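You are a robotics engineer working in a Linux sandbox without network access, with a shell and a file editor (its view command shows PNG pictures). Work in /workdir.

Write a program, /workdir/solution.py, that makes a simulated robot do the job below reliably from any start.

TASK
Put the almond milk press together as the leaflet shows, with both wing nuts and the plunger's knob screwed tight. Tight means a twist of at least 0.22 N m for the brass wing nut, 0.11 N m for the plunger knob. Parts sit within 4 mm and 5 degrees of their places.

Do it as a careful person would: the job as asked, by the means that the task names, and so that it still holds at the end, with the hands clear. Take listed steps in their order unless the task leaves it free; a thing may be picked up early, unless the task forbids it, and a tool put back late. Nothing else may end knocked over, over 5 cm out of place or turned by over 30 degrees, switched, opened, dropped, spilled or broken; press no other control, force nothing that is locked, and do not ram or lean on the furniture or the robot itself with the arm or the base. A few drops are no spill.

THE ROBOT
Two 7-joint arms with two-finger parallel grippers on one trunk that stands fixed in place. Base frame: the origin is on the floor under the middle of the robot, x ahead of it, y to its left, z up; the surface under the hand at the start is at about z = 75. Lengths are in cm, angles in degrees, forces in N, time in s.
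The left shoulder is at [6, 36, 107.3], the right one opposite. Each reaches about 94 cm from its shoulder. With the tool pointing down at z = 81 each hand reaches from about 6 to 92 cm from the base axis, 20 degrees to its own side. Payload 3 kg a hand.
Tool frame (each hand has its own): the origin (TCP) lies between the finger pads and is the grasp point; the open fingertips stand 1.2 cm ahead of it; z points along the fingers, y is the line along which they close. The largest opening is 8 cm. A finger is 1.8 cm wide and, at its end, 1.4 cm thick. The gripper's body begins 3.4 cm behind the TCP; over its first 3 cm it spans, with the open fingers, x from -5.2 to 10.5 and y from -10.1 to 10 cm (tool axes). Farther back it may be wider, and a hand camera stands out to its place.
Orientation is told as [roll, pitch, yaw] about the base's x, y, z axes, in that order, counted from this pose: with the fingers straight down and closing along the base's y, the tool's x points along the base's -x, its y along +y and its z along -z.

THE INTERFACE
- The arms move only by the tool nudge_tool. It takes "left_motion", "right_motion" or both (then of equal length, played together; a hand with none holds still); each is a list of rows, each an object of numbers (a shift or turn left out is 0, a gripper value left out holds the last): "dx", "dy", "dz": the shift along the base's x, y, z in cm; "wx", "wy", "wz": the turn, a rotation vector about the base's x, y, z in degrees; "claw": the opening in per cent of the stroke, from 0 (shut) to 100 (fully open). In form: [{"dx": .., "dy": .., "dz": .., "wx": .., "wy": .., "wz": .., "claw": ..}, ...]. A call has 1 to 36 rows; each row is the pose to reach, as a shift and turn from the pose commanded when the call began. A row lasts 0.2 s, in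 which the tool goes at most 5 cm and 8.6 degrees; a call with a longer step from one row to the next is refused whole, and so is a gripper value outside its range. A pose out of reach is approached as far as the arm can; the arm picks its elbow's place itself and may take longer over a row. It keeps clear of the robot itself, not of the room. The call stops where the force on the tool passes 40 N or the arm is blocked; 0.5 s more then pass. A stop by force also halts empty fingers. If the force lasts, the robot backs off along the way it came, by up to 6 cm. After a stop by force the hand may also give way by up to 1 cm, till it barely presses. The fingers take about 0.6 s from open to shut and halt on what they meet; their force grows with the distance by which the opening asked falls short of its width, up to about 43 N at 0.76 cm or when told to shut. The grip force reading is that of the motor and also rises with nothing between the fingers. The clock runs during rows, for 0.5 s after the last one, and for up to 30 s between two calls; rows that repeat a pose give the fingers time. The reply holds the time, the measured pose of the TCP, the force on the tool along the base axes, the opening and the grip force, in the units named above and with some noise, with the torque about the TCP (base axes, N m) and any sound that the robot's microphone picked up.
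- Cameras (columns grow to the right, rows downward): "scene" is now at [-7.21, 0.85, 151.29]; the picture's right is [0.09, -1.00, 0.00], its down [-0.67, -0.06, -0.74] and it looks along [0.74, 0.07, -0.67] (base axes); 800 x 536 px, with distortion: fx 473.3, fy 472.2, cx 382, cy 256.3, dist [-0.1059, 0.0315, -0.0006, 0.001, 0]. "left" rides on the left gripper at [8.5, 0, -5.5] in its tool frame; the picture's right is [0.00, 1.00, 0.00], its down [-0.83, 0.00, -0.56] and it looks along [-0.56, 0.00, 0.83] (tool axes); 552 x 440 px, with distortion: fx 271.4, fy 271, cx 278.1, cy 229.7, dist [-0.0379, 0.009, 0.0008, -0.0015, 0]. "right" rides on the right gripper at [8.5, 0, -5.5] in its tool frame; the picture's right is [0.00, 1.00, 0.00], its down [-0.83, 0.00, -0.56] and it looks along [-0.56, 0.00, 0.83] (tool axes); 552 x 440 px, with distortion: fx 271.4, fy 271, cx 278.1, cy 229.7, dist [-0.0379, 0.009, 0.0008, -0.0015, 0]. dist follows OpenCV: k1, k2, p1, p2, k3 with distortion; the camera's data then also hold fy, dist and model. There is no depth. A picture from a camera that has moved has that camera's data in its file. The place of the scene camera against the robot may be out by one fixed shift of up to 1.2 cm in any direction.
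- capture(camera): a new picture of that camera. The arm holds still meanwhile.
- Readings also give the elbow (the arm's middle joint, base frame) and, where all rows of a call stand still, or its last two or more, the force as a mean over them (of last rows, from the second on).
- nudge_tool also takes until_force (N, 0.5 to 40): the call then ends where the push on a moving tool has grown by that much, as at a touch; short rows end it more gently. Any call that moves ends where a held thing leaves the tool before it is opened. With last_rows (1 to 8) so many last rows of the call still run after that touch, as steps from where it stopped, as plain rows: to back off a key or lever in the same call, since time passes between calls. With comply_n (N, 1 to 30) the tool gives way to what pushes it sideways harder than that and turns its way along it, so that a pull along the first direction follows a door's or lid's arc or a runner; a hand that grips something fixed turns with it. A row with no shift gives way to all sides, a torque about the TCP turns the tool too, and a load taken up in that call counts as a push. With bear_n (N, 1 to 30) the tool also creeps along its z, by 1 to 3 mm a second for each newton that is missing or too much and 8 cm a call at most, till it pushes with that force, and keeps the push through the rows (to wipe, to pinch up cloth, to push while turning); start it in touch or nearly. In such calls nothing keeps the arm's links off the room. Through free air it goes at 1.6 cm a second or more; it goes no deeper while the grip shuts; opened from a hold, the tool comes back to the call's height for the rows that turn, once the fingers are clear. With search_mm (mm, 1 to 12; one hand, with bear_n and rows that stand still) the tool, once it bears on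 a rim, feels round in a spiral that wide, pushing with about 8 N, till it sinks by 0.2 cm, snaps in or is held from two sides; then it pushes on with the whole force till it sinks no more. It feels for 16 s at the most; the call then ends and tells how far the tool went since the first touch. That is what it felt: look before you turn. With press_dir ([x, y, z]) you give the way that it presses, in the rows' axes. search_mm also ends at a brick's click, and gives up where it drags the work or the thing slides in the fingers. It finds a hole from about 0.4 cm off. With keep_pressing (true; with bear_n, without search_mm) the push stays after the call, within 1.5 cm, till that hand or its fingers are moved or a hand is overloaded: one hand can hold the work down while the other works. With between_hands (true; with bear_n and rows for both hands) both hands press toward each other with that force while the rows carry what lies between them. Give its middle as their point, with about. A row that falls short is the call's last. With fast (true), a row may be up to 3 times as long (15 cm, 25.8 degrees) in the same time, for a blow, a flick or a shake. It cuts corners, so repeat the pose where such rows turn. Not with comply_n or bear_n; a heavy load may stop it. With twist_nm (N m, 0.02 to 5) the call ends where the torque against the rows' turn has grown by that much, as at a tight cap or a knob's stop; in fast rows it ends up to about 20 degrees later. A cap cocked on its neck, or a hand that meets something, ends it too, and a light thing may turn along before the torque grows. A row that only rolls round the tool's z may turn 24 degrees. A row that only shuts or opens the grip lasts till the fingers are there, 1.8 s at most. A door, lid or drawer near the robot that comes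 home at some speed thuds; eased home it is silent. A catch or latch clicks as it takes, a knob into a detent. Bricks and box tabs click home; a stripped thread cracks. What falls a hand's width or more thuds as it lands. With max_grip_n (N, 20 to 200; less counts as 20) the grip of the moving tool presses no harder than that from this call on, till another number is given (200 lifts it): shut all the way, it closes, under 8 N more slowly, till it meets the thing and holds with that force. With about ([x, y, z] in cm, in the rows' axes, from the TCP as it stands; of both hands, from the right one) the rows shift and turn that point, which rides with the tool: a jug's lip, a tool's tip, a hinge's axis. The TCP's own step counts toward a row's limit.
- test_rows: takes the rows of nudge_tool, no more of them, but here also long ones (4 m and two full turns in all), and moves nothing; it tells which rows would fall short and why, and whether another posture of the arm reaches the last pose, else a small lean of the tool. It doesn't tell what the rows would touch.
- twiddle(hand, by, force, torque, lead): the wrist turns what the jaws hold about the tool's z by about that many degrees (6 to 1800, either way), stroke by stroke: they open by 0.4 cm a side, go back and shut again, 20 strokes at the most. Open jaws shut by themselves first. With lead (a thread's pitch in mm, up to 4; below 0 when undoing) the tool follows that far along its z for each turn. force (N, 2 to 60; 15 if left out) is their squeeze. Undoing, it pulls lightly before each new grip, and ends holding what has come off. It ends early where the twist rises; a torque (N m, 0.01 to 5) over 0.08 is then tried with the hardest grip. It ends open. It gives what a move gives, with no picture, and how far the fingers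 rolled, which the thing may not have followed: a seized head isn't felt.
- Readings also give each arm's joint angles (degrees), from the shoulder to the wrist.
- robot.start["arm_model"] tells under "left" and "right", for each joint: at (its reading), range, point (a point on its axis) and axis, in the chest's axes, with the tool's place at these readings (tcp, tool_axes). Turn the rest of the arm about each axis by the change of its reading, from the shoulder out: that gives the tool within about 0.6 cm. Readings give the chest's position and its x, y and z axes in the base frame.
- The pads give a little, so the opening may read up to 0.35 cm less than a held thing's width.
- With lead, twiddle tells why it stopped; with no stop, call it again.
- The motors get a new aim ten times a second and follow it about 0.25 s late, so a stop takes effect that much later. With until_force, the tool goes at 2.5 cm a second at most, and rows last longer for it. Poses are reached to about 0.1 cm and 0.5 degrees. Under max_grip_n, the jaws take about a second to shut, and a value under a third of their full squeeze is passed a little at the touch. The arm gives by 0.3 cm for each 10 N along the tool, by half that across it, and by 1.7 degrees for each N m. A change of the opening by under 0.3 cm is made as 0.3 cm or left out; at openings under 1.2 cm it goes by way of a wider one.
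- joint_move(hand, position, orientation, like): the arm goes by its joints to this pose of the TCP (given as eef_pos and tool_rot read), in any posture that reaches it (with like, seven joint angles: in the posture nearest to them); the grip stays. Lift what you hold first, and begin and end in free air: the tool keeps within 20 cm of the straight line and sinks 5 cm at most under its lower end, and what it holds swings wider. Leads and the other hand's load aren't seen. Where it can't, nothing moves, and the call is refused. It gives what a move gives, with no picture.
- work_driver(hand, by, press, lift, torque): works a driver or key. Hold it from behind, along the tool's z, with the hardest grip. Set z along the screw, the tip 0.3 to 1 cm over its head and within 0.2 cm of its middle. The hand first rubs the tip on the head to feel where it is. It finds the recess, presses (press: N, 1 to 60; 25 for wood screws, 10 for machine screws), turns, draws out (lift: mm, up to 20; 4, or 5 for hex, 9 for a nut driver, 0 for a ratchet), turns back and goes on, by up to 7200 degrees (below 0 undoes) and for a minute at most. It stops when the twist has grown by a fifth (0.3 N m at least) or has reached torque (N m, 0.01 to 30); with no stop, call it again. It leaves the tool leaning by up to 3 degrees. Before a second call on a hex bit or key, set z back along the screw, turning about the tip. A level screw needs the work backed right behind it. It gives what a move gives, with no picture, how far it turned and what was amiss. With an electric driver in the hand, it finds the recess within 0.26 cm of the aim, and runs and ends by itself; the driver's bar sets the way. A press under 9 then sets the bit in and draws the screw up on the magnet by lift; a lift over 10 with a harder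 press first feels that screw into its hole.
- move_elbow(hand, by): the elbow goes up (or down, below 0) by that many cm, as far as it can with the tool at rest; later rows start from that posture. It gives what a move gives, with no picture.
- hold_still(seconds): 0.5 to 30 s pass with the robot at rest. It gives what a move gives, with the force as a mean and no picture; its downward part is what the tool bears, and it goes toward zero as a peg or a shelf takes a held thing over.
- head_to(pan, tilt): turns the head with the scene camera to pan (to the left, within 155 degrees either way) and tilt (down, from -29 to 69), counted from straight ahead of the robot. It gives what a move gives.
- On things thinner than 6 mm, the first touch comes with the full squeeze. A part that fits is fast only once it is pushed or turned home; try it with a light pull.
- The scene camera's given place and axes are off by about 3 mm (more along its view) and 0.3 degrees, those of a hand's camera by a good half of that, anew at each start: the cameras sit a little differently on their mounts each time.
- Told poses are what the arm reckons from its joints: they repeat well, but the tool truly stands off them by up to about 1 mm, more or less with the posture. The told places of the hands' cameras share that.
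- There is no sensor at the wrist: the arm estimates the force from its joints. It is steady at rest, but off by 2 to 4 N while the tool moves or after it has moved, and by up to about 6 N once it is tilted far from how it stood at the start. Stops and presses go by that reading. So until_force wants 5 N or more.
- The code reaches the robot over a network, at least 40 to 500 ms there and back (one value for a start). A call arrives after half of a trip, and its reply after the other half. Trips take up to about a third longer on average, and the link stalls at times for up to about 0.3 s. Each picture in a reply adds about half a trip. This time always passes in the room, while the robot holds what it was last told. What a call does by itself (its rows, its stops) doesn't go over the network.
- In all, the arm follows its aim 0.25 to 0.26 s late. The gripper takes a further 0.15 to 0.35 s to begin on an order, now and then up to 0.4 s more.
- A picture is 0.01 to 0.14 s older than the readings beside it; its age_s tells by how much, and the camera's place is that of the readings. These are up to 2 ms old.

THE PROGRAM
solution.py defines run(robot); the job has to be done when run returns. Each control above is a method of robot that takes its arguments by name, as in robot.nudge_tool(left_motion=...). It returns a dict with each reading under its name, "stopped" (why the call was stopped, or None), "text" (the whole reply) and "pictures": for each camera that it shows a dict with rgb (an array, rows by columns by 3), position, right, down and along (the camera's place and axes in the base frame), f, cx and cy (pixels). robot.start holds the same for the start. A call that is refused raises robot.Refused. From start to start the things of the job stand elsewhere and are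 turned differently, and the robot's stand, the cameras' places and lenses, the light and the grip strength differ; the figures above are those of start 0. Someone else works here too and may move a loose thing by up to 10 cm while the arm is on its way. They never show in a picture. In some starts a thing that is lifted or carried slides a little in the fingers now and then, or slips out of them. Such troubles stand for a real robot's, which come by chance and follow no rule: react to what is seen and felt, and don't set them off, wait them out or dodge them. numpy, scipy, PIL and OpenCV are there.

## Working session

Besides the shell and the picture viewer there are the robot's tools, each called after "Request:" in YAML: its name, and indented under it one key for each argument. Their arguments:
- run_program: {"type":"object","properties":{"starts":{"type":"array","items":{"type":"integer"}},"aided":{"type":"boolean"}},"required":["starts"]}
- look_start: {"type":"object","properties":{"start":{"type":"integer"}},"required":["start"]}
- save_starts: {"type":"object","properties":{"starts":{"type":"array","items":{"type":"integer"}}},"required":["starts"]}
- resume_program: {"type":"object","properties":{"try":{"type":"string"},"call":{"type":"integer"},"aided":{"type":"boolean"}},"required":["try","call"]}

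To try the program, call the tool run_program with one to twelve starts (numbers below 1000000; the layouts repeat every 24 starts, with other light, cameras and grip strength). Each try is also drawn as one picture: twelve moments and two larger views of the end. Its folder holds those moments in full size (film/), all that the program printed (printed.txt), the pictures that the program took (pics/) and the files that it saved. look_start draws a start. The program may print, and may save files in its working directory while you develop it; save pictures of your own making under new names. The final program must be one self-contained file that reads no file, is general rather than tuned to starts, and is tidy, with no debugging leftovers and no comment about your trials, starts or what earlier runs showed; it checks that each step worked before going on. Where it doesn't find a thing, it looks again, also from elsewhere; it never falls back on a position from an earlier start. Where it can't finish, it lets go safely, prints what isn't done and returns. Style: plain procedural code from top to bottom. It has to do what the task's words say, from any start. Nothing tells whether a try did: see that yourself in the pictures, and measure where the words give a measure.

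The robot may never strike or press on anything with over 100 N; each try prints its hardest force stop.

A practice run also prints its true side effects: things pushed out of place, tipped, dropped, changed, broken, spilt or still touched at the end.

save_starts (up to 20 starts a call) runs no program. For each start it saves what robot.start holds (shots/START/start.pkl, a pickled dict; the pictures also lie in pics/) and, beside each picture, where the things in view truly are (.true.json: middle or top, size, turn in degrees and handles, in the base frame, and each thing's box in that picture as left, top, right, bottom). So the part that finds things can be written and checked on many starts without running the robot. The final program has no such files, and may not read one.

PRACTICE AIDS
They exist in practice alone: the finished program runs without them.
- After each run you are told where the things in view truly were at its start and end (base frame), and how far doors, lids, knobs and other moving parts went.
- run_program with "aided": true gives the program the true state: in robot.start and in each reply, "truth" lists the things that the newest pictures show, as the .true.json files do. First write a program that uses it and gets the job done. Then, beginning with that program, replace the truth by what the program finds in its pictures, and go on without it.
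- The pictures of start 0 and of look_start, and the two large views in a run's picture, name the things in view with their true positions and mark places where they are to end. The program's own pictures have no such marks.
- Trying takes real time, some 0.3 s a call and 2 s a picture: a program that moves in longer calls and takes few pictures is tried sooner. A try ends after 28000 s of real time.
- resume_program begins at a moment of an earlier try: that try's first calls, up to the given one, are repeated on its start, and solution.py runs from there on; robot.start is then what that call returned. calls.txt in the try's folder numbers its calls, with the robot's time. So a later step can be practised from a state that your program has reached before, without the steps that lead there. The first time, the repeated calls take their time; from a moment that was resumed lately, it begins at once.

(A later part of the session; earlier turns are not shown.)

```bash
cd /workdir; cat src/60_track.py
```

```text
# ---------------------------------------------------------------- keeping track of things

PARTS = ("bowl", "stand", "disc", "cylinder", "plunger", "sleeve 1", "sleeve 2", "crossbar", "nut 1", "nut 2", "knob")
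SEARCH_ORDER = ("press", "leaflet", "board 1", "board 2", "sleeve 1", "sleeve 2", "crossbar", "bowl", "cylinder",
                "plunger", "stand", "disc", "knob", "nut 1", "nut 2")
SURVEY_HEIGHT = 108.0
SURVEY_STOPS = ((52, 42, -14), (72, 42, -14), (72, 14, -42), (52, 14, -42))
PARKED = {hand: shift(40, 46 * SIDE[hand], 110) @ DOWN for hand in HANDS}

# A fit counts from the score SEEN on, and is beyond doubt from SURE on.
SEEN, SURE = 0.3, 0.45


class Stuck(Exception):
    """The job can't go on."""


def holds_something(hand):
    return opening_of(hand) > 0.15


def is_wound(hand):
    """Whether the shoulder has gone round the wrong way, which leaves the arm short of reach."""
    return np.abs(READING[hand + "_joint angles"][0:3:2]).max() > 125


def cross_over(robot, hand, goal, opening=None):
    """Takes the hand to above a goal; gives the path down to it, or None if it didn't get there."""
    other = HANDS[hand == "left"]
    if goal is not PARKED[hand] and not is_near(tool_pose(other), PARKED[other], 5, 20):
        travel(robot, other, PARKED[other])
    load = (LOAD["name"], LOAD["grip"]) if LOAD.get("hand") == hand else None
    for unwound in (False, True):
        spare, across, down = route(hand, tool_pose(hand), goal, opening or opening_of(hand), load)
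        if spare < -2 or follow(robot, hand, across, opening):
            return None
        if unwound or not is_wound(hand):
            break
        unwind(robot, hand)
    return line_between(tool_pose(hand), down[-1]) if is_near(tool_pose(hand), across[-1], 4, 15) else None


def unwind(robot, hand):
    """Draws the hand back, and brings the arm to standing elbow up again, high over the table."""
    rise(robot, hand, max(SURVEY_HEIGHT - tool_pose(hand)[2, 3], 0), 3.0)
    back, ahead = within_reach(hand, [pose_at((x, 36 * SIDE[hand], 117), tool_pose(hand)[:3, :3]) for x in (45, 68)])
    if not move(robot, hand, back) and tool_pose(hand)[2, 3] > SURVEY_HEIGHT:
        arm = posture(hand, ahead[None])
        command(robot, "joint_move", hand=hand, position=ahead[:3, 3].tolist(), orientation=READING[hand + "_tool_rot"],
                like=[0, 15, 0, 90, 0, float(arm["bend"][0]), float(arm["roll"][0])])


def travel(robot, hand, goal, opening=None):
    down = cross_over(robot, hand, goal, opening)
    return down is not None and not follow(robot, hand, down)


def survey(robot, offset=(0, 0)):
    """Pictures of the whole table, from both hands."""
    views = []
    for x, *sides in SURVEY_STOPS:
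        targets = [shift(x + offset[0], y + offset[1], SURVEY_HEIGHT) @ DOWN for y in sides]
        offsets = [offset_between(tool_pose(hand), target) for hand, target in zip(HANDS, targets)]
        count = int(np.max(np.linalg.norm(np.reshape(offsets, (2, 2, 3)), axis=2) / (4.5, 8))) + 1
        command(robot, "nudge_tool", **{hand + "_motion": [row_of(offset * (row + 1) / count) for row in range(count)]
                                        for hand, offset in zip(HANDS, offsets)})
        views += [look(robot, hand) for hand in HANDS]
    return views


def search_area(name):
    if name == "press":
        return (45, -32), (92, 32)
    press = WORLD["press"][:3, 3]
    if kind_of(name) == "board":
        return around(press + (0, 30 if name == "board 1" else -30, 0), 12)
    return around(press + (20, 0, 0), 12) if name == "leaflet" else around(press - (2, 0, 0), (24, 68))


def find_everything(robot, views):
    for offset in ((0, 0), (6, 5), (-6, -5)):
        views = views + survey(robot, offset)
        for name in SEARCH_ORDER:
            if name not in WORLD and all(first in WORLD for first in SEARCH_ORDER[:min(SEARCH_ORDER.index(name), 2)]):
                pose, score = find(name, views, search_area(name), fallen=any(offset))
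                if score > SEEN - 0.05:
                    WORLD[name] = pose
        if len(WORLD) == len(SEARCH_ORDER):
            return
    raise Stuck("could not find: " + ", ".join(name for name in SEARCH_ORDER if name not in WORLD))


def note(name, pose):
    """Notes where a thing is. As all look the same after half a turn, it is kept the way round that it was."""
    WORLD[name] = pose @ turn(Z, 180 * (pose[:3, 0] @ WORLD[name][:3, 0] < 0))


def look_from_above(robot, hand, place, height):
    """A view of a place from a height, or None if the hand can't get there."""
    target = within_reach(hand, [shift(place[0] - 6, place[1], height) @ DOWN])[0]
    return look(robot, hand) if travel(robot, hand, target) else None


def search(robot, name):
    """Finds a thing that isn't where it was: first nearby, then on the whole table."""
    last = middle_of(name)
    hand = LOAD.get("hand", HANDS[int(last[1] < 0)])
    WORLD[name] = shift(z=0 if name == "press" else -50) @ WORLD[name]
    height = SURVEY_HEIGHT + 8 * bool(LOAD)
    views = [view for side in (-9, 9) if (view := look_from_above(robot, hand, last + side * Y, height))]
    best = find(name, views, around(last, 17), fallen=True) if views else (None, 0.0)
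    if best[1] < SURE and not LOAD:
        for hand in HANDS:
            travel(robot, hand, PARKED[hand])
        best = best_of([best, find(name, survey(robot), search_area(name), fallen=True)])
    if best[1] < SEEN:
        raise Stuck(f"the {name} is lost")
    note(name, best[0])


def is_shown(name, view):
    """Whether a view shows enough of a thing to judge it by."""
    near = np.linalg.norm(middle_of(name) - view["pose"][:3, 3]) < (36 if kind_of(name) == "nut" else 48)
    return near and share_shown(name, WORLD[name], view) > (0.2 if name == "press" else 0.6)


def notice_changes(view, skip=()):
    """Follows the things that a view shows to have been moved; gives their names."""
    moved = []
    for name in ("press", *PARTS):
        if name in WORLD and name not in skip and is_shown(name, view):
            if fit_at_rest(name, WORLD[name], [view])[1] < SEEN:
                pose, score = find(name, [view], around(middle_of(name), 12))
                if score > SURE:
                    note(name, pose)
                    moved.append(name)
    return moved


def locate(name, views):
    """Measures a loose part, a large one by the nearest views alone; tells whether they show it."""
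    distances = np.array([np.linalg.norm(view["pose"][:3, 3] - middle_of(name)) for view in views])
    near = list(itertools.compress(views, (distances < 1.3 * distances.min()) | (kind_of(name) in SCREWED)))
    rough = fit_among(name, WORLD[name], views[:1], (1, 1, 0.03, 2, 2, 20), (10, 7, 4, 2.5))[0]
    best = best_of([fit_at_rest(name, start, near) for start in (WORLD[name], rough)])
    for reach, fallen, margin in ((2.5, False, 0), (2.5, True, 0.05), (12, True, 0.1)):
        if best[1] < SURE or (kind_of(name) == "nut" and reach < 5):
            pose, score = find(name, views, around(middle_of(name), reach), fallen)
            if score > SEEN:
                pose, score = fit_at_rest(name, pose, near)
            best = (pose, score) if score > max(best[1] + margin, SURE * (reach > 5)) else best
    if best[1] > SURE - 0.08:
        note(name, best[0])
    return best[1] > SURE - 0.08


def locate_press(view):
    """Measures the press in a view, also if it has been pushed a little; tells whether the view agrees."""
    others = things_near(middle_of("press"), 15, ["press"])
    if len(seen_edges("press", WORLD["press"], view, others)) < 100:
        return True
    pose, score = fit_at_rest("press", WORLD["press"], [view])
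    if score < SEEN:
        pushed = [turned_about(shift(x, y) @ WORLD["press"], turn(Z, angle), middle_of("press") + (x, y, 0))
                  for x, y, angle in lattice((-1, 0, 1), (-1, 0, 1), (-6, 0, 6))]
        found = best_of([fit("press", start, [view], (), (14, 9, 5, 2), (1, 1, 0.003, 0.02, 0.02, 5)) for start in pushed])
        found = fit_at_rest("press", found[0], [view])
        pose, score = found if found[1] > score + 0.12 else (pose, score)
    if score > SEEN:
        note("press", pose)
    return score > SEEN


def measure_load(view):
    """Measures how the part sits in the fingers; tells whether the view shows it."""
    name, tool, slack = LOAD["name"], view["tool"], (0.3, 0.3, 0.3, 5, 5, 5)
    pose, score = fit_among(name, tool @ LOAD["grip"], [view], slack, (8, 5, 3, 2, 1.5))
    if score < 0.6:
        starts = [tool @ shift(x, 0, z) @ turn(Y, angle) @ LOAD["grip"] for x, z in ((0, 0), (0, 0.7), (0.5, 0), (-0.5, 0))
                  for angle in (0, 6, -6, 15, -15, 28, -28)]
        if kind_of(name) == "nut" and opening_of(LOAD["hand"]) < 3:
            starts += [tool @ shift(x, -LOAD["grip"][1, 3], z) @ LOAD["grip"] @ turn(Z, angle)
                       for x, z, angle in lattice((-0.4, 0, 0.4), (-1, -0.5, 0), range(30, 151, 15))]
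        slid = best_of([fit_among(name, start, [view], slack, (12, 8, 5, 3, 1.5)) for start in starts[1:]])
        pose, score = slid if slid[1] > score + 0.05 else (pose, score)
    if score > SEEN:
        LOAD["grip"] = inverse(tool) @ pose
    WORLD[name] = tool @ LOAD["grip"]
    return score > SEEN
```

```bash
cd /workdir; cat src/70_job.py
```

```text
# ---------------------------------------------------------------- taking parts and putting them in

# The height over the table at which each part comes to rest; for nuts and knob, before they are screwed on.
SEAT_HEIGHT = dict(bowl=2.2, stand=2.6, disc=3.8, cylinder=4.0, plunger=4.0, sleeve=2.2, crossbar=15.0, nut=17.35, knob=20.4)
ROD_TOP = 20.75

# How far above that height a part may seem to stop and still be down; where it catches it stops higher.
STOPS_SHORT = dict(disc=0.3, cylinder=0.3, sleeve=6.0, nut=0.33, knob=0.25)
SITS_IN = dict(disc="stand", cylinder="stand", plunger="cylinder", knob="crossbar")

# The parts that are built in, with their poses in the frame of the press.
BUILT = {}


def seat_of(name):
    """A part's place in the frame of the press. Of two alike, the one further left takes the left post."""
    kind = kind_of(name)
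    if kind not in ("sleeve", "nut"):
        return shift(*BUILT.get(SITS_IN.get(kind), np.eye(4))[:2, 3], SEAT_HEIGHT[kind])
    twin = kind + (" 2" if name.endswith("1") else " 1")
    side = -BUILT[twin][0, 3] if twin in BUILT else (WORLD[name][1, 3] - WORLD[twin][1, 3]) * WORLD["press"][1, 0]
    return shift(np.copysign(POST_X, side), 0, SEAT_HEIGHT[kind])


def look_closely(robot, name):
    """Measures a part from above, from two sides."""
    place, hand = middle_of(name), HANDS[int(middle_of(name)[1] < 0)]
    views = [view for side in (-6, 6) if (view := look_from_above(robot, hand, place + side * Y, TABLE + 24))]
    if not views or not locate(name, views):
        search(robot, name)


def get_ready(robot, name, seat, aside):
    """Brings an open hand over a part and measures the part; gives the hand, its grasp and the goals that this serves."""
    near, spare_goals, measured, plan = {}, None, False, None
    for _ in range(8):
        goals = [] if aside else [seat_goal(name, seat)]
        cost, hand, tool, served = best_pick(name, goals, near)
        if cost > DETOUR + 4:
            spare_goals = stopovers(name, seat) if spare_goals is None else spare_goals
            cost, hand, tool, served = best_pick(name, goals + spare_goals, near)
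        if measured and hand in near and is_near(tool_pose(hand), shift(z=PEEK) @ tool, 2, 15):
            return hand, tool, served
        if measured and is_near(plan["part"], WORLD[name], 0.3, 6):
            return plan["hand"], shift(*(middle_of(name) - middle_of(name, plan["part"]))) @ plan["tool"], plan["served"]
        measured = False
        if hand is None:
            look_closely(robot, name)
            continue
        near, plan = {hand: shift(z=PEEK) @ tool}, dict(hand=hand, tool=tool, served=served, part=WORLD[name])
        down = cross_over(robot, hand, near[hand], OPENING[kind_of(name)])
        if down is None:
            continue
        views = [look(robot, hand)]
        if notice_changes(views[0]):
            spare_goals = None
            continue
        if len(down) > 1:
            if follow(robot, hand, down):
                continue
            views.append(look(robot, hand))
        measured = locate(name, views)
        if not measured:
            search(robot, name)
    raise Stuck(f"found no way to take the {name}")


def level_nut(robot, hand, name, tool):
    """Presses on both wings of a nut that lies with one wing down, as the fingers would miss that one."""
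    tip = apply(tool, (-0.9 * np.clip(8 * tool[2, 0], -1, 1), 0, 1.2))
    set_jaws(robot, hand, FORK)
    if move_exactly(robot, hand, shift(*(apply(WORLD[name], 0.7 * Z) - tip + 2.2 * Z)) @ tool):
        feel_down(robot, hand, 2.1, 0.2)
        WORLD[name] = levelled("nut", WORLD[name])
    rise(robot, hand, tool[2, 3] + PEEK - tool_pose(hand)[2, 3])


def take(robot, name, seat, aside):
    """Picks a part up; gives the goals that its grip serves, or None if the grasp failed."""
    kind = kind_of(name)
    hand, tool, goals = get_ready(robot, name, seat, aside)
    wings = WORLD[name][:3, 0]
    if kind == "nut" and abs(tilt_of(WORLD[name]) - 90) < 15 and abs(wings[2]) > 0.13 and abs(wings @ tool[:3, 1]) > 0.9:
        level_nut(robot, hand, name, tool)
        hand, tool, goals = get_ready(robot, name, seat, aside)
    if not move_exactly(robot, hand, shift(z=1.0 + 0.6 * PEEK) @ tool):
        return None
    if feel_down(robot, hand, 1.0 + 0.6 * PEEK, 0.4) > 0.4:
        rise(robot, hand, PEEK)
        return None
    set_jaws(robot, hand, 0)
    if not holds_something(hand):
        set_jaws(robot, hand, OPENING[kind])
        rise(robot, hand, PEEK)
        return None
    if kind == "sleeve" and tilt_of(WORLD[name]) < 10:
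        WORLD["peg " + name] = WORLD[name]
    if kind in REVERSIBLE and (tool[:3, 3] - middle_of(name)) @ WORLD[name][:3, 2] < 0:
        WORLD[name] = WORLD[name] @ look_alikes(kind)[-1]
    LOAD.update(name=name, hand=hand, grip=inverse(tool_pose(hand)) @ WORLD[name])
    rise(robot, hand, PEEK, 0.8)
    if holds_something(hand) and not measure_load(look(robot, hand)) and kind in SCREWED:
        return stopovers(name, seat)
    return goals


def still_held():
    """Whether the part is still in the fingers; if not, it is taken to be under where it was last."""
    if LOAD and not holds_something(LOAD["hand"]):
        WORLD[LOAD["name"]] = tool_pose(LOAD["hand"]) @ LOAD["grip"]
        LOAD.clear()
    return bool(LOAD)


def let_go(robot):
    name, hand = LOAD["name"], LOAD["hand"]
    WORLD[name] = tool_pose(hand) @ LOAD["grip"]
    LOAD.clear()
    set_jaws(robot, hand, OPENING[kind_of(name)])
    rise(robot, hand, PEEK)


def best_goal(goals):
    """Of some goals, the one that suits the grip best, and the tool pose there; or None."""
    name, hand, choices = LOAD["name"], LOAD["hand"], [(np.inf, None, None)]
    for goal in goals:
        raised = dict(goal, pose=shift(z=0 if goal["final"] else 0.8) @ goal["pose"])
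        tools, costs = best_tool_poses(hand, name, raised, inverse(LOAD["grip"])[None])
        choices.append((costs[0], goal, tools[0]))
    return min(choices, key=lambda choice: choice[0])[1:]


def set_aside(robot, tool):
    """Sets the held part down on a board."""
    hand = LOAD["hand"]
    if travel(robot, hand, shift(z=1.5) @ tool) and still_held():
        feel_down(robot, hand, 3.4, 0.2)
        let_go(robot)


def put_down(robot):
    """Sets the held part down on a free spot, just as it is held."""
    name, hand = LOAD["name"], LOAD["hand"]
    for spot in free_spots(name)[:1]:
        way = (spot - middle_of(name, tool_pose(hand) @ LOAD["grip"])) * (1, 1, 0)
        travel(robot, hand, shift(*way) @ tool_pose(hand))
    feel_down(robot, hand, tool_pose(hand)[2, 3] - TABLE, 0.5)
    let_go(robot)


def tool_for(seat):
    """The tool pose, nearest to the present one, that has the held part in its seat, or on the rod if that was measured."""
    if "rod" in LOAD:
        seat = pose_at(LOAD["rod"] + seat[2, 3] * Z)
    part = tool_pose(LOAD["hand"]) @ LOAD["grip"]
    place = WORLD["press"] @ seat @ shift(z=EARLY.get(kind_of(LOAD["name"]), 0))
    if LOAD["name"] == "crossbar":
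        axes = place @ turn(Z, 180 * (part[:3, 0] @ place[:3, 0] < 0))
    else:
        axes = aligning(part[:3, 2], Z) @ part
    return pose_at(place[:3, 3], axes[:3, :3]) @ inverse(LOAD["grip"])


def measure_rod(view):
    """Notes where the tip of the plunger's rod stands in the frame of the press."""
    expected = WORLD["press"] @ shift(*BUILT.get("crossbar", BUILT["plunger"])[:2, 3], ROD_TOP)
    load = [(kind_of(LOAD["name"]), WORLD[LOAD["name"]])]
    pose, score = fit("tip", expected, [view], load, (5, 3, 2, 1.5), (0.2, 0.2, 0.003, 0.02, 0.02, 0.02))
    LOAD["rod"] = apply(inverse(WORLD["press"]), (pose if score > SURE else expected)[:3, 3]) * (1, 1, 0)


def hover(robot, seat, tool):
    """Brings the held part over its seat, looking at both from high up first; tells whether it got there."""
    name, hand = LOAD["name"], LOAD["hand"]
    above = shift(z=RISE[kind_of(name)]) @ tool
    # The crossbar would hide the press from the camera, so it stops beside it.
    beside = 8 * np.copysign(1, -tool[0, 1]) * tool[:3, 1] * (name == "crossbar")
    down = cross_over(robot, hand, shift(*(beside + 2 * Z)) @ above)
    if down is None or not still_held():
        return False
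    view = look(robot, hand)
    measure_load(view)
    if notice_changes(view, [name]):
        return False
    if not locate_press(view):
        search(robot, "press")
        return False
    if name in ("crossbar", "knob"):
        measure_rod(view)
    target = shift(z=RISE[kind_of(name)]) @ tool_for(seat)
    if not is_near(target, above, 1.5, 8):
        return False
    stopped = follow(robot, hand, line_between(tool_pose(hand), shift(z=0.8) @ target, 2.0))
    return not stopped and feel_down(robot, hand, 0.8) < 0.3 and still_held()


def line_up(robot, seat):
    """Lines the hovering part up by sight; tells whether that worked."""
    name, hand = LOAD["name"], LOAD["hand"]
    for _ in range(3):
        view = look(robot, hand)
        if not measure_load(view):
            return False
        if name != "crossbar":
            locate_press(view)
        target = shift(z=RISE[kind_of(name)]) @ tool_for(seat)
        if not move_exactly(robot, hand, target):
            return False
        if is_near(view["tool"], target, 0.5, 3):
            return True
    return False


def insert(robot, seat):
    """Lowers the lined-up part, feeling for the way in where it catches; tells whether it is to be let go."""
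    name, hand = LOAD["name"], LOAD["hand"]
    kind, start = kind_of(name), tool_pose(hand)
    floor = start[2, 3] - RISE[kind]
    # The crossbar takes the rod first, and then draws it over till the posts line up too.
    if name == "crossbar" and feel_down(robot, hand, 2.8) < 0.2:
        LOAD.pop("rod")
        move(robot, hand, at_height(tool_for(seat), tool_pose(hand)[2, 3]), 0.2)
    for searches_left in range(3 if name == "crossbar" else 1, -1, -1):
        feel_down(robot, hand, tool_pose(hand)[2, 3] - floor + 0.4, 0.3 if RISE[kind] < 5 else 0.45)
        short = tool_pose(hand)[2, 3] - floor
        if short > (0.1 if kind in SCREWED else STOPS_SHORT.get(kind, 0.5)):
            short = feel_down(robot, hand, short + 0.5, *(0.1, 15) if short < 0.9 else (0.3, 10)) - 0.5
        if short < STOPS_SHORT.get(kind, 0.5) or not holds_something(hand):
            return True
        if searches_left:
            command(robot, "nudge_tool", **{hand + "_motion": [{"dx": 0}] * 3}, bear_n=10, search_mm=3, press_dir=[0, 0, -1])
    # A part that won't come off again is better let go and looked at than pulled.
    return bool(move(robot, hand, at_height(tool_pose(hand), start[2, 3] + 1), 0.4, until_force=9))


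def check_seated(robot, hand, name, seat):
    """Looks at a part that was just let go; tells whether it sits in its place."""
    view = look(robot, hand)
    locate_press(view)
    upright = pose_at(apply(WORLD["press"], seat[:3, 3]), (aligning(WORLD[name][:3, 2], Z) @ WORLD[name])[:3, :3])
    pose, score = best_of([fit_among(name, start, [view], (0.5, 0.5, 0.02, 3, 3, 10), (6, 4, 2.5, 1.5))
                           for start in (upright, at_height(pose_at(WORLD[name][:3, 3], upright[:3, :3]), upright[2, 3]))])
    if score < (SEEN if kind_of(name) == "disc" else SURE):
        perched = best_of([fit_among(name, shift(z=0.5) @ upright @ turn(Z, heading) @ turn(X, tilt), [view],
                                     (0.5, 0.5, 0.3, 8, 8, 20), (8, 5, 3, 1.5))
                           for tilt in (0, 10) for heading in range(0, 360, 45)])
        pose, score = perched if perched[1] > score + 0.1 else (pose, score)
    WORLD[name] = pose
    off = np.linalg.norm(pose[:3, 3] - apply(WORLD["press"], seat[:3, 3]))
    return score > SEEN and off < 0.4 and tilt_of(pose) < (10 if kind_of(name) in SCREWED else 4)


def carry(robot, name, seat, aside=False):
    """Takes a part once, to its seat or else to a board; tells whether it is seated."""
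    goals = take(robot, name, seat, aside)
    hand = LOAD.get("hand")
    for attempt in range(7):
        if not still_held():
            break
        goal, tool = best_goal([seat_goal(name, seat) if goal["final"] else goal for goal in goals])
        if goal is None and not any(goal["final"] for goal in goals):
            break
        if goal is None or attempt == 4:
            goals = stopovers(name, seat)
        elif not goal["final"]:
            set_aside(robot, tool)
            if not LOAD:
                return False
        elif hover(robot, seat, tool) and line_up(robot, seat) and insert(robot, seat):
            let_go(robot)
            return check_seated(robot, hand, name, seat)
    if still_held():
        put_down(robot)
    if goals is not None:
        search(robot, name)
    return False


def join_to_press(name, seat):
    """From now on the part is looked for, and steered round, as a piece of the press."""
    local = inverse(WORLD["press"]) @ WORLD.pop(name)
    offset = np.clip(local[:2, 3] - seat[:2, 3], -0.3, 0.3) * (kind_of(name) not in ("sleeve", "crossbar", "nut", "knob"))
    BUILT[name] = shift(*offset) @ seat @ turn(Z, heading_of(local[:3, 0]) * (name != "crossbar"))
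    SHAPES["press"] = joined(SHAPES["press"], SHAPES[kind_of(name)], BUILT[name])


def build_in(robot, name):
    kind, seat = kind_of(name), seat_of(name)
    for _ in range(12):
        if carry(robot, name, seat) and (kind not in SCREWED or screw_on(robot, name, seat)):
            join_to_press(name, shift(z=-SCREWED.get(kind, 0)) @ seat)
            return
    raise Stuck(f"the {name} would not go into its place")


def clear_ahead(robot):
    """Moves small parts away that would be hard to reach beside the finished press."""
    for name in [name for name in ("nut 1", "nut 2", "knob") if name in WORLD]:
        if np.linalg.norm(middle_of(name)[:2] - WORLD["press"][:2, 3]) > 22:
            continue
        cost_now, world, press = taking_cost(name), dict(WORLD), SHAPES["press"]
        for other in PARTS[:PARTS.index("crossbar") + 1]:
            if other in world:
                sides = (-POST_X, POST_X) if kind_of(other) == "sleeve" else (0,)
                for x in sides:
                    SHAPES["press"] = joined(SHAPES["press"], SHAPES[kind_of(other)], shift(x, 0, SEAT_HEIGHT[kind_of(other)]))
                del WORLD[other]
        cost_then = taking_cost(name)
        WORLD.update(world)
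        SHAPES["press"] = press
        if cost_then > max(cost_now + 1.5, 5):
            carry(robot, name, seat_of(name), aside=True)


def cost_of_site(press):
    """The cost of building with the base at a pose: for turning the nuts and the knob, and for taking the parts near it."""
    before, others = WORLD["press"], [name for name in WORLD if name != "press"]
    points = np.vstack([apply(WORLD[name], SHAPES[kind_of(name)]["edges"][::3, :3]) for name in others])
    if distance_to("press", press, points).min() < min(distance_to("press", before, points).min(), 1.2):
        return np.inf
    WORLD["press"] = press
    taking = sum(min(taking_cost(name), 15) for name in PARTS if np.linalg.norm(middle_of(name)[:2] - before[:2, 3]) < 20)
    WORLD["press"] = before
    turning = max(turning_hand(place)[1] for place in apply(press, [(POST_X, 0, 23), (-POST_X, 0, 23), (0, 0, 27)]))
    return taking + 30 * max(turning - 0.7, 0)


def make_room(robot):
    """Slides the base a little by its posts, if the hands could not do their work where it stands."""
    if cost_of_site(WORLD["press"]) < 4:
        return
    ways = [way for way in lattice((0, -2, -3, -4), (0, -1.5, 1.5, -3, 3), (0,)) if np.linalg.norm(way) < 4.3]
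    way = min(ways, key=lambda way: cost_of_site(shift(*way) @ WORLD["press"]) + 0.2 * np.linalg.norm(way) + 4 * way.any())
    wanted = shift(*way) @ WORLD["press"]
    for x in (POST_X, -POST_X) if way.any() else ():
        top = (x, 0, POST_TOP - 1.8)
        hand = turning_hand(apply(WORLD["press"], top))[0]
        tools = pose_at(apply(WORLD["press"], top)) @ np.array([grip for grip, _ in grasps((0, 0, 0), X, -Z, LEANS)])
        costs = pose_costs(hand, tools, 3.0, PEEK)
        tool = tools[costs.argmin()]
        if np.isinf(costs.min()) or not travel(robot, hand, shift(z=PEEK) @ tool, 3.0) or not locate_press(look(robot, hand)):
            continue
        if move_exactly(robot, hand, shift(*(apply(WORLD["press"], top) - apply(tool, 0.35 * Z))) @ shift(z=PEEK) @ tool):
            if feel_down(robot, hand, PEEK, 0.5) < 0.4:
                set_jaws(robot, hand, 0)
                drawn = apply(wanted, top) - apply(WORLD["press"], top)
                move(robot, hand, shift(*drawn) @ tool_pose(hand), 0.3, until_force=25)
                WORLD["press"] = shift(*drawn / 2) @ WORLD["press"]
            set_jaws(robot, hand, 3.0)
            rise(robot, hand, 2 * PEEK)
            pose, score = find("press", [look(robot, hand)], around(middle_of("press"), 5))
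            note("press", pose) if score > SURE else search(robot, "press")
```

```bash
cd /workdir; cat src/80_screw.py src/90_run.py; cat dev/trace.py dev/build.sh dev/mk.sh dev/an.sh dev/tr.sh dev/lib.py dev/ed.py
```

```text
# ---------------------------------------------------------------- screwing

PITCH = 0.125

# How far nuts and knob go down as they are screwed on.
SCREWED = dict(nut=0.75, knob=0.8)

FORK, FORK_HEIGHT, NUT_STROKE, NUT_TORQUE = 2.1, 1.6, 205, 0.42
KNOB_HEIGHT, KNOB_STROKE, KNOB_TORQUE = 2.9, 250, 0.12


def roll_rows(angle, row_angle, sink=0.0):
    count = int(np.ceil(abs(angle) / row_angle))
    return [{"wz": angle * part, "dz": -sink * part} for part in map(float, np.arange(1, count + 1) / count)]


def roll(robot, hand, angle, row_angle, sink=0.0, **options):
    """Turns the downward tool, clockwise if angle is below 0; tells whether it was stopped."""
    return bool(command(robot, "nudge_tool", **{hand + "_motion": roll_rows(angle, row_angle, sink)}, **options)["stopped"])


def twist_of(hand):
    return READING[hand + "_moment"][2]


def turn_left(hand, end):
    """How far the tool has yet to turn clockwise to the heading of a pose."""
    return (heading_of(tool_pose(hand)[:3, 0]) - heading_of(end[:3, 0]) + 60) % 360 - 60


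def measure_on_press(robot, hand, name, seat):
    """Measures a nut or the knob on its thread, if need be from a second side; tells whether it is there."""
    kind = kind_of(name)
    starts = [shift(z=-depth) @ seat @ turn(Z, heading) for depth in np.linspace(0, SCREWED[kind], 3)
              for heading in range(0, 180 if kind == "nut" else 1, 20)]
    slack = (0.04, 0.04, 0.3, 3, 3, 20) if kind == "nut" else (0.1, 0.1, 0.3, 3, 3, 20)
    for angle in (0, 70):
        if angle:
            roll(robot, hand, angle, 22)
        view = look(robot, hand)
        notice_changes(view, [name])
        locate_press(view)
        pose, score = best_of([fit_among(name, WORLD["press"] @ start, [view], slack, (10, 6, 4, 2.5, 1.5)) for start in starts])
        if angle:
            roll(robot, hand, -angle, 22)
        if score > SEEN + 0.1 * (not angle):
            WORLD[name] = pose
            return True
    return False


def pull_nut_tight(robot, hand, idle):
    """Turns on in small steps, as single torque readings are rough; tells whether the nut holds against it."""
    twists = []
    for _ in range(18):
        roll(robot, hand, -2, 1)
        twists.append(twist_of(hand) - idle)
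        if sum(twists[-4:]) / 4 > NUT_TORQUE:
            return True
    return False


def turn_nut(robot, hand, name, middle):
    """Turns a nut with the nearly shut fingers as a fork round its wings, till it is tight; tells whether it is."""
    end = turned_about(middle, turn(Z, -NUT_STROKE / 2), middle[:3, 3])
    wings = (heading_of(WORLD[name][:3, 0]) - heading_of(middle[:3, 0]) + 90) % 180 - 90
    roll(robot, hand, wings, 22)
    above = turned_about(middle, turn(Z, wings), middle[:3, 3])
    if not move_exactly(robot, hand, above) or feel_down(robot, hand, PEEK, 0.5) > 0.3:
        return False
    set_jaws(robot, hand, FORK)
    idle, tight = [], False
    for stroke in range(20):
        angle, fast = turn_left(hand, end), stroke < 8
        if angle > 5 and roll(robot, hand, -angle, 23 if fast else 6, PITCH * angle / 360 * 0.88, twist_nm=0.45 if fast else 0.3):
            tight = pull_nut_tight(robot, hand, np.sum(idle) / (len(idle) + 1))
            if tight:
                break
            continue
        idle.append(twist_of(hand))
        rows = roll_rows(NUT_STROKE - turn_left(hand, end), 23)
        command(robot, "nudge_tool", **{hand + "_motion": [{"claw": 62}, *rows, dict(rows[-1], claw=100 * FORK / FULL_OPENING)]})
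        idle.append(twist_of(hand))
    roll(robot, hand, 25, 8)
    return tight


def turn_knob(robot, hand, name, middle):
    """Turns the knob while pressing on it, so that the plunger holds against it; tells whether it is tight."""
    roll(robot, hand, KNOB_STROKE / 2, 22)
    start = turned_about(middle, turn(Z, KNOB_STROKE / 2), middle[:3, 3])
    if not move_exactly(robot, hand, start) or feel_down(robot, hand, PEEK, 0.5) > 0.3:
        return False
    lowest, idle, held = start[2, 3] - PEEK - SCREWED["knob"], [], 0
    height = max(lowest, WORLD[name][2, 3] + KNOB_HEIGHT)
    for _ in range(20):
        if set_jaws(robot, hand, 0) < 3.4:
            return False
        idle.append(twist_of(hand))
        push = float(np.clip(0.7 * READING[hand + "_gripper_force"], 16, 20))
        height = max(lowest, height - PITCH * KNOB_STROKE / 360)
        if height > lowest + 0.05:
            roll(robot, hand, -KNOB_STROKE, 12, bear_n=16)
        else:
            twists, steps = [], [(KNOB_STROKE - 28 - 130 * held, 12)] + [(4, 4)] * 7
            for number, (angle, row_angle) in enumerate(steps, 1):
                roll(robot, hand, -angle, row_angle, bear_n=push, keep_pressing=number < len(steps))
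                twists.append(twist_of(hand))
            held = held + 1 if np.mean(twists) - np.mean(idle) > KNOB_TORQUE else 0
            if held == 2:
                return True
        set_jaws(robot, hand, 5.4)
        idle.append(twist_of(hand))
        # After pressing, the arm still aims lower than it stands, so it is lifted as it turns back.
        rows = roll_rows((heading_of(start[:3, 0]) - heading_of(tool_pose(hand)[:3, 0]) + 60) % 360 - 60, 23)
        command(robot, "nudge_tool", **{hand + "_motion": [dict(row, dz=1.5) for row in [{}, *rows]]})
        move(robot, hand, at_height(start, height))
    return False


def screw_on(robot, name, seat):
    """Screws a nut or the knob down from where it was put on; tells whether it is down and tight."""
    kind = kind_of(name)
    over = seat[:3, 3] + (PEEK + (FORK_HEIGHT if kind == "nut" else KNOB_HEIGHT)) * Z
    for _ in range(3):
        hand = turning_hand(apply(WORLD["press"], over))[0]
        if not travel(robot, hand, stroke_middle(hand, apply(WORLD["press"], over)), OPENING[kind]):
            continue
        if not measure_on_press(robot, hand, name, seat):
            return False
        middle = stroke_middle(hand, apply(WORLD["press"], over))
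        if not is_near(tool_pose(hand), middle, 1, 20) or not move_exactly(robot, hand, middle):
            continue
        tight = (turn_nut if kind == "nut" else turn_knob)(robot, hand, name, middle)
        set_jaws(robot, hand, OPENING[kind])
        move_exactly(robot, hand, at_height(tool_pose(hand), middle[2, 3]))
        if not measure_on_press(robot, hand, name, seat):
            return False
        if tight and WORLD[name][2, 3] < TABLE + SEAT_HEIGHT[kind] - SCREWED[kind] + 0.3:
            return True
    raise Stuck(f"the {name} could not be screwed tight")


# ---------------------------------------------------------------- the job

def wake_up(robot):
    """Measures the hands' cameras; gives the views of the start."""
    for table in (WORLD, BUILT, LOAD):
        table.clear()
    SHAPES["press"] = SHAPES["base"]
    READING.update(robot.start)
    views = []
    for hand in HANDS:
        picture = robot.start["pictures"][hand]
        calibrate_hand_camera(hand, picture)
        views.append(hand_view(hand, picture, opening_of(hand)))
        READING_BIAS[hand] = [offset_between(read_pose(hand), views[-1]["tool"])]
    return views


def clear_hands(robot):
    """Sets down what is still held, and takes both hands away from the table."""
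    if still_held():
        put_down(robot)
    for hand in HANDS if "leaflet" in WORLD else ():
        if not is_near(tool_pose(hand), PARKED[hand], 5, 20):
            travel(robot, hand, PARKED[hand])


def run(robot):
    try:
        find_everything(robot, wake_up(robot))
        make_room(robot)
        for name in PARTS:
            if name in PARTS[:PARTS.index("crossbar") + 1]:
                clear_ahead(robot)
            build_in(robot, name)
        print("The press is put together.")
    except (Stuck, robot.Refused) as reason:
        print(f"Stopped: {reason}. Not done: {', '.join(name for name in PARTS if name not in BUILT)}.")
    clear_hands(robot)


# ================================================================ practice tracing (not part of the final program)
import pickle, time, traceback
np.set_printoptions(suppress=True, precision=2, linewidth=200)
TR = dict(calls=0, truth=[], looks=[], states=[], depth=0, out=[])
TRUE = {'press base':'press','milk bowl':'bowl','white sieve stand':'stand','sieve disc':'disc','perforated cylinder':'cylinder','plunger':'plunger','walnut crossbar':'crossbar','black spacer sleeve':'sleeve','plunger knob':'knob','brass wing nut':'nut'}
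def say(*a):
    line='%4d %6.1f %s'%(TR['calls'], READING.get('time_s',0), ' '*TR['depth'])+' '.join(str(x) for x in a)
    with open('trace.txt','a') as f: f.write(line+'\n')
def err(name):
    if name not in WORLD: return ''
    k=kind_of(name); c=apply(WORLD[name],SHAPES['base' if k=='press' else k]['middle'])
    ts=[t for t in TR['truth'] if TRUE.get(t['name'])==k]
    s='%s@%s t%.0f'%(name,c.round(1),tilt_of(WORLD[name]))
    if ts:
        t=min(ts,key=lambda t:np.linalg.norm(c-t['centre'])); s+=' e%s T%d'%((c-t['centre']).round(2),t['tilt'])
    return s
_command=command
def command(robot,name,**a):
    r=_command(robot,name,**a); TR['calls']+=1+('left the tool' in (r['stopped'] or ''))
    h=a.get('hand') or ('left' if 'left_motion' in a else 'right')
    q=np.array(r[h+'_joint angles']); w=max(abs(q[0]),abs(q[2]))>90
    if w!=TR.get(h,False) or name=='joint_move': say('  ! joints',name,h,q,r[h+'_elbow'])
    TR[h]=w
    if 'out of reach' in r['text']: say('  short',[l[:200] for l in r['text'].split('\n') if 'out of reach' in l][0].replace('out of reach, approached as far as the arm can','')[-110:])
    sounds=[l for l in r['text'].split('\n') if any(w in l for w in ('sound','heard','thud','crack','click'))]
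    if (r['stopped'] and ('until_force' not in a or 'grown' not in r['stopped'])) or sounds or 'search_mm' in a:
        say('  !',h,{k:v for k,v in a.items() if 'motion' not in k},(r['stopped'] or '')[:150],sounds,'F',r[h+'_ft_force'],'z',r[h+'_eef_pos'][2])
    return r
def look(robot,hand):
    r=robot.capture(camera=hand); TR['calls']+=1; picture=r['pictures'][hand]
    view=hand_view(hand,picture,opening_of(hand)); READING_BIAS[hand].append(offset_between(read_pose(hand),view['tool']))
    TR['truth']=r.get('truth') or []
    TR['looks'].append(dict(call=TR['calls'],hand=hand,pic={k:v for k,v in picture.items() if k!='rgb'},opening=opening_of(hand),truth=TR['truth'],world=dict(WORLD),built=dict(BUILT),load=dict(LOAD),tag=traceback.extract_stack(limit=2)[0].name))
    return view
def traced(name,show):
    f=globals()[name]
    def g(*a,**k):
        TR['depth']+=1
        try: r=f(*a,**k)
        finally: TR['depth']-=1
        s=show(r,*a,**k)
        if s is not None: say(name,s)
        return r
    globals()[name]=g
def tool_text(h,T): 
    p=posture(h,T[None]); return '%s %s slant %.0f span %.0f swing %.0f bend %.0f roll %.0f'%(h,T[:3,3].round(1),180-tilt_of(T),p['span'][0],p['swing'][0],p['bend'][0],p['roll'][0])
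def keep(r,*a,**k): TR['score']=r[1]
_best_of=best_of
def best_of(results):
    r=_best_of(results); TR['score']=r[1]; return r
traced('fit_among',keep); traced('fit_at_rest',keep)
sc=lambda: 's%.2f'%TR.get('score',0)
traced('find',lambda r,n,v,area,fallen=False: '%s s%.2f %s t%s'%(n,r[1],middle_of(n,r[0]).round(1),round(tilt_of(r[0]))) if r[0] is not None else n+' none')
traced('locate',lambda r,n,v: '%s %s %s'%(r,sc(),err(n)))
traced('locate_press',lambda r,v: '%s %s %s yaw %.1f'%(r,sc(),err('press'),heading_of(WORLD['press'][:3,0])))
traced('measure_load',lambda r,v: '%s %s w%.2f %s grip %s'%(r,sc(),opening_of(LOAD['hand']),err(LOAD['name']),np.r_[apply(LOAD['grip'],SHAPES[kind_of(LOAD['name'])]['middle']),LOAD['grip'][:3,2]].round(2)))
traced('measure_rod',lambda r,v: LOAD['rod'].round(2))
traced('notice_changes',lambda r,*a: r or None)
traced('best_pick',lambda r,n,g,near: '%s cost %.1f %s goals %d'%(n,r[0],tool_text(r[1],r[2]) if r[1] else '-',len(r[3])))
traced('best_goal',lambda r,g: 'final %s %s'%(r[0]['final'],tool_text(LOAD['hand'],r[1])) if r[0] else 'none')
traced('route',lambda r,h,*a: 'spare %.1f'%r[0] if r[0]<0 else None)
traced('cross_over',lambda r,robot,h,goal,*a: 'FAILED at %s for %s'%(tool_text(h,tool_pose(h)),tool_text(h,goal)) if r is None else None)
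traced('move_exactly',lambda r,robot,h,T: None if r else 'FAILED %s'%offset_between(tool_pose(h),T))
traced('feel_down',lambda r,robot,h,d,*a: 'of %.2f short %.2f F%s %s'%(d,r,READING[h+'_ft_force'],'stop' if READING['stopped'] else '') if READING['stopped'] or d>5 else None)
traced('check_seated',lambda r,robot,h,n,seat: '%s %s %s off %s'%(r,sc(),err(n),(inverse(WORLD['press']@seat)@WORLD[n])[:3,3].round(2)))
traced('measure_on_press',lambda r,robot,h,n,seat: '%s %s %s z %.2f'%(r,sc(),err(n),WORLD[n][2,3]))
traced('set_jaws',lambda r,robot,h,o: '%.1f w %.2f z %.2f Fz %.1f Mz %.2f'%(o,r,tool_pose(h)[2,3],READING[h+'_ft_force'][2],twist_of(h)) if tool_pose(h)[2,3]>95 and 'knob' not in BUILT else None)
traced('roll',lambda r,robot,h,angle,*a,**k: '%.0f %s Mz %.2f g %.1f w %.2f Fz %.1f z %.2f'%(angle,'STOP' if r else '',twist_of(h),READING[h+'_gripper_force'],opening_of(h),READING[h+'_ft_force'][2],tool_pose(h)[2,3]) if angle<0 else None)
for n in ('take','hover','line_up','insert','set_aside','put_down','level_nut','search','pull_nut_tight','screw_on','make_room','unwind'):
    traced(n,lambda r,*a,n=n: ('-> %s'%(r if n!='take' else r is not None)) if n not in('take','hover','line_up') or not r else None)
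_build_in=build_in
def dump(): pickle.dump(dict(looks=TR['looks'],states=TR['states'],fix=CAMERA_FIX,cast=COLOUR_CAST),open('trace.pkl','wb'))
def checkpoint(tag): TR['states'].append(dict(tag=tag,call=TR['calls'],world=dict(WORLD),built=dict(BUILT),bias={h:list(READING_BIAS[h][-6:]) for h in HANDS})); dump()
def build_in(robot,name):
    say('=====',name); checkpoint(name); _build_in(robot,name)
_screw_on=screw_on
def screw_on(robot,name,seat):
    checkpoint('screw '+name); return _screw_on(robot,name,seat)
_run=run
def run(robot):
    try:
        if 'RESUME' not in globals() or robot.start['time_s']<1: return _run(robot)
        s,fix,cast=pickle.loads(RESUME); READING.update(robot.start); CAMERA_FIX.update(fix); COLOUR_CAST.update(cast); READING_BIAS.update(s['bias']); WORLD.update(s['world']); BUILT.update(s['built']); TR['calls']=s['call']
        SHAPES['press']=SHAPES['base']; WORLD['press'][2,3]=75
        for n,p in BUILT.items(): SHAPES['press']=joined(SHAPES['press'],SHAPES[kind_of(n)],p)
        if 'trial' in globals(): return trial(robot)
        for name in PARTS:
            if name not in BUILT: build_in(robot,name)
        clear_hands(robot)
    except Stuck as e:
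        say('STUCK',e); clear_hands(robot)
    except Exception:
        say(traceback.format_exc()); raise
    finally: dump()
#!/bin/bash
# build.sh [extra file]: concatenates the sources (and a trial script) into solution.py
cat /workdir/src/*.py "$@" > /workdir/solution.py
#!/bin/bash
# mk.sh RUN TAG [files]: builds a trial that resumes at RUN's checkpoint TAG; prints the call number
run=$1; tag=$2; shift; shift
/workdir/dev/build.sh /workdir/dev/trace.py "$@"
python3 - "$run" "$tag" <<'P'
import glob,pickle,sys
d=sorted(glob.glob('/workdir/runs/'+sys.argv[1]))[-1]; T=pickle.load(open(d+'/trace.pkl','rb'))
s=[s for s in T['states'] if s['tag']==sys.argv[2]][0]
open('/workdir/solution.py','a').write('RESUME='+repr(pickle.dumps((s,T['fix'],T['cast'])))+'\n'); print(d,'call',s['call'])
P
#!/bin/bash
# an.sh run: the unusual lines of a trace
./tr.sh $1 ${2:-0} ${3:-99999} 999 | python3 -c "
import sys,re
for l in sys.stdin:
    l=l.rstrip(); keep=any(w in l for w in ('False','FAILED','!','none','inf','STUCK','Trace','search','notice','aside','put_down','level_nut','route','File','Error'))
    if 'twist_nm' in l: keep=False
    m=re.search(r' s(0\.\d\d) ',l)
    if m and float(m.group(1))<0.36 and 'find' not in l: keep=True
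    m=re.search(r' e\[([^\]]*)\]',l)
    if m and max(abs(float(x)) for x in m.group(1).split())>0.3: keep=True
    if '=====' in l: print(l.split()[0]+':'+l.split('=====')[1].replace(' ',''),end=' ')
    elif keep: print('\n'+l[:150],end=' ')
print()
"
#!/bin/bash
# tr.sh run from-call to-call
awk -v a=${2:-0} -v b=${3:-99999} '$1>=a && $1<=b' /workdir/runs/$1/trace.txt | grep -v "changed by as much as was asked" | sed 's/; the commanded pose[^[]*//; s/  */ /g; s/\[ /[/g; s/ \]/]/g' | cut -c1-${4:-170}
import glob,pickle,json,sys,time
for f in sorted(glob.glob('/workdir/src/*.py')): exec(compile(open(f).read(),f,'exec'))
np.set_printoptions(suppress=True,precision=3,linewidth=160)
def told_pose(pic):
    A=np.array([pic['right'],pic['down'],pic['along']],float).T
    return pose_at(pic['position'],Rotation.from_matrix(A).as_matrix())
def sheet(ims,cols,path='/workdir/pics/a.png'):
    ims=list(ims)
    while len(ims)%cols: ims.append(np.zeros_like(ims[0]))
    cv2.imwrite(path,np.vstack([np.hstack(ims[i:i+cols]) for i in range(0,len(ims),cols)]))
def overlay(view,items,size=440,others=(),half=None,text='',flip=True,draw=True):
    pts=np.vstack([to_pixels(view,apply(p,SHAPES[k]['edges'][::3,:3])) for k,p in items[:1]])
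    c=(pts.min(0)+pts.max(0))/2; half=half or max(12,(pts.max(0)-pts.min(0)).max()*0.6)
    s=size/(2*half)*(-1 if flip and view['rgb'].shape[1]<700 else 1)
    M=np.array([[s,0,size/2-s*c[0]],[0,s,size/2-s*c[1]]])
    im=cv2.warpAffine(np.ascontiguousarray(view['rgb'][...,::-1]),M,(size,size),flags=cv2.INTER_CUBIC)
    for k,p in items if draw else ():
        e=seen_edges(k,p,view,others)
        if not len(e): continue
        sup=edge_support(view,p,e)
        for u,q in zip((to_pixels(view,apply(p,e[:,:3]))-c)*s+size/2,sup):
            cv2.circle(im,(int(u[0]*16),int(u[1]*16)),18,(0,255,0) if q>.5 else (0,0,255),-1,cv2.LINE_AA,4)
    cv2.putText(im,text,(3,14),0,0.5,(255,0,0),1,cv2.LINE_AA)
    return im
def true_pose(kind,c,yaw=0,lying=False):
    R=turn(Z,yaw)@(turn(X,90) if lying else np.eye(4))
    return pose_at(c)@R@pose_at(-SHAPES[kind]['middle'])
def load_log(run):
    d=sorted(glob.glob(f'/workdir/runs/{run}*'))[-1]
    L=pickle.load(open(d+'/log.pkl','rb')); a,b=pickle.load(open(d+'/fix.pkl','rb')); CAMERA_FIX.update(a)
    for e in L: e['view']=hand_view(e['hand'],e['pic'],e['opening']) if e['hand']!='scene' else make_view(e['pic'],e['pose'])
    return L
def raw(e,size=None):
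    im=np.ascontiguousarray(e['pic']['rgb'][::-1,::-1,::-1] if e['hand']!='scene' else e['pic']['rgb'][...,::-1])
    im=cv2.resize(im,size or (552,440),interpolation=cv2.INTER_CUBIC); cv2.putText(im,e['tag'],(3,14),0,.5,(0,0,255),1); return im
def load_run(d):
    L=pickle.load(open(d+'/log.pkl','rb')); a,b=pickle.load(open(d+'/fix.pkl','rb'))[:2]; CAMERA_FIX.update(a)
    for e in L[::-1]:
        if e['hand']!='scene': COLOUR_CAST[e['hand']]=colour_cast(e['pic']['rgb'])
    for e in L: e['view']=hand_view(e['hand'],e['pic'],e['opening']) if e['hand']!='scene' else make_view(e['pic'],e['pose'])
    return L
NAMES={'press base':'base','milk bowl':'bowl','white sieve stand':'stand','sieve disc':'disc','perforated cylinder':'cylinder','plunger':'plunger','walnut crossbar':'crossbar','black spacer sleeve':'sleeve','plunger knob':'knob','brass wing nut':'nut','drying board':'board','press leaflet':'leaflet'}
def truths(L):
    out=[]
    for e in L:
        for t in e['truth'] or []:
            if t['name'] in NAMES and not any(o['name']==t['name'] and np.linalg.norm(np.subtract(o['centre'],t['centre']))<1.5 for o in out): out.append(dict(t,kind=NAMES[t['name']]))
    return out
def flat_pose(t): return shift(t['centre'][0],t['centre'][1],t['foot_top_z'][0])@turn(Z,t['yaw'])
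def load_trace(run):
    d='/workdir/runs/'+run; T=pickle.load(open(d+'/trace.pkl','rb')); CAMERA_FIX.update(T['fix']); COLOUR_CAST.update(T['cast'])
    fs=sorted(f for f in glob.glob(d+'/pics/*.png') if not f.split('/')[-1].startswith('000_'))
    fs=fs[len(fs)-len(T['looks']):]
    T['files']=fs; T['dir']=d
    return T
def trace_view(T,call):
    i=[l['call'] for l in T['looks']].index(call); l=T['looks'][i]
    pic=dict(l['pic'],rgb=cv2.imread(T['files'][i])[...,::-1].copy())
    WORLD.clear(); WORLD.update(l['world']); BUILT.clear(); BUILT.update(l['built']); LOAD.clear(); LOAD.update(l['load'])
    SHAPES['press']=SHAPES['base']
    for n,p in BUILT.items(): SHAPES['press']=joined(SHAPES['press'],SHAPES[kind_of(n)],p)
    v=hand_view(l['hand'],pic,l['opening']); v['truth']=l['truth']; v['tag']=l['tag']; v['hand']=l['hand']; v['opening']=l['opening']
    return v
def full(v,items=(),text=''):
    im=np.ascontiguousarray(v['rgb'][...,::-1])
    for k,p in items:
        e=seen_edges(k,p,v)
        if not len(e): continue
        for u,q in zip(to_pixels(v,apply(p,e[:,:3])),edge_support(v,p,e)):
            cv2.circle(im,(int(u[0]*16),int(u[1]*16)),12,(0,255,0) if q>.5 else (0,0,255),-1,cv2.LINE_AA,4)
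    if (v['pose'][:3,1]@Z)>0.3 or abs(v['tool'][2,2])>.7: im=np.ascontiguousarray(im[::-1,::-1])
    cv2.putText(im,text,(3,14),0,0.5,(255,0,0),1,cv2.LINE_AA); return im
def load_state(run,tag):
    T=load_trace(run); s=[s for s in T['states'] if s['tag']==tag][0]
    WORLD.clear(); WORLD.update(s['world']); SHAPES['press']=SHAPES['base']; BUILT.clear(); BUILT.update(s['built'])
    for n,p in s['built'].items(): SHAPES['press']=joined(SHAPES['press'],SHAPES[kind_of(n)],p)
    return T
def sub(p,a,b,n=1):
    p='/workdir/'+p; s=open(p).read(); assert s.count(a)>=1,(p,a); open(p,'w').write(s.replace(a,b) if n==0 else s.replace(a,b,n))
def between(p,a,b,new):
    p='/workdir/'+p; s=open(p).read(); i=s.index(a); j=s.index(b,i) if b else len(s); open(p,'w').write(s[:i]+new+s[j:])
```

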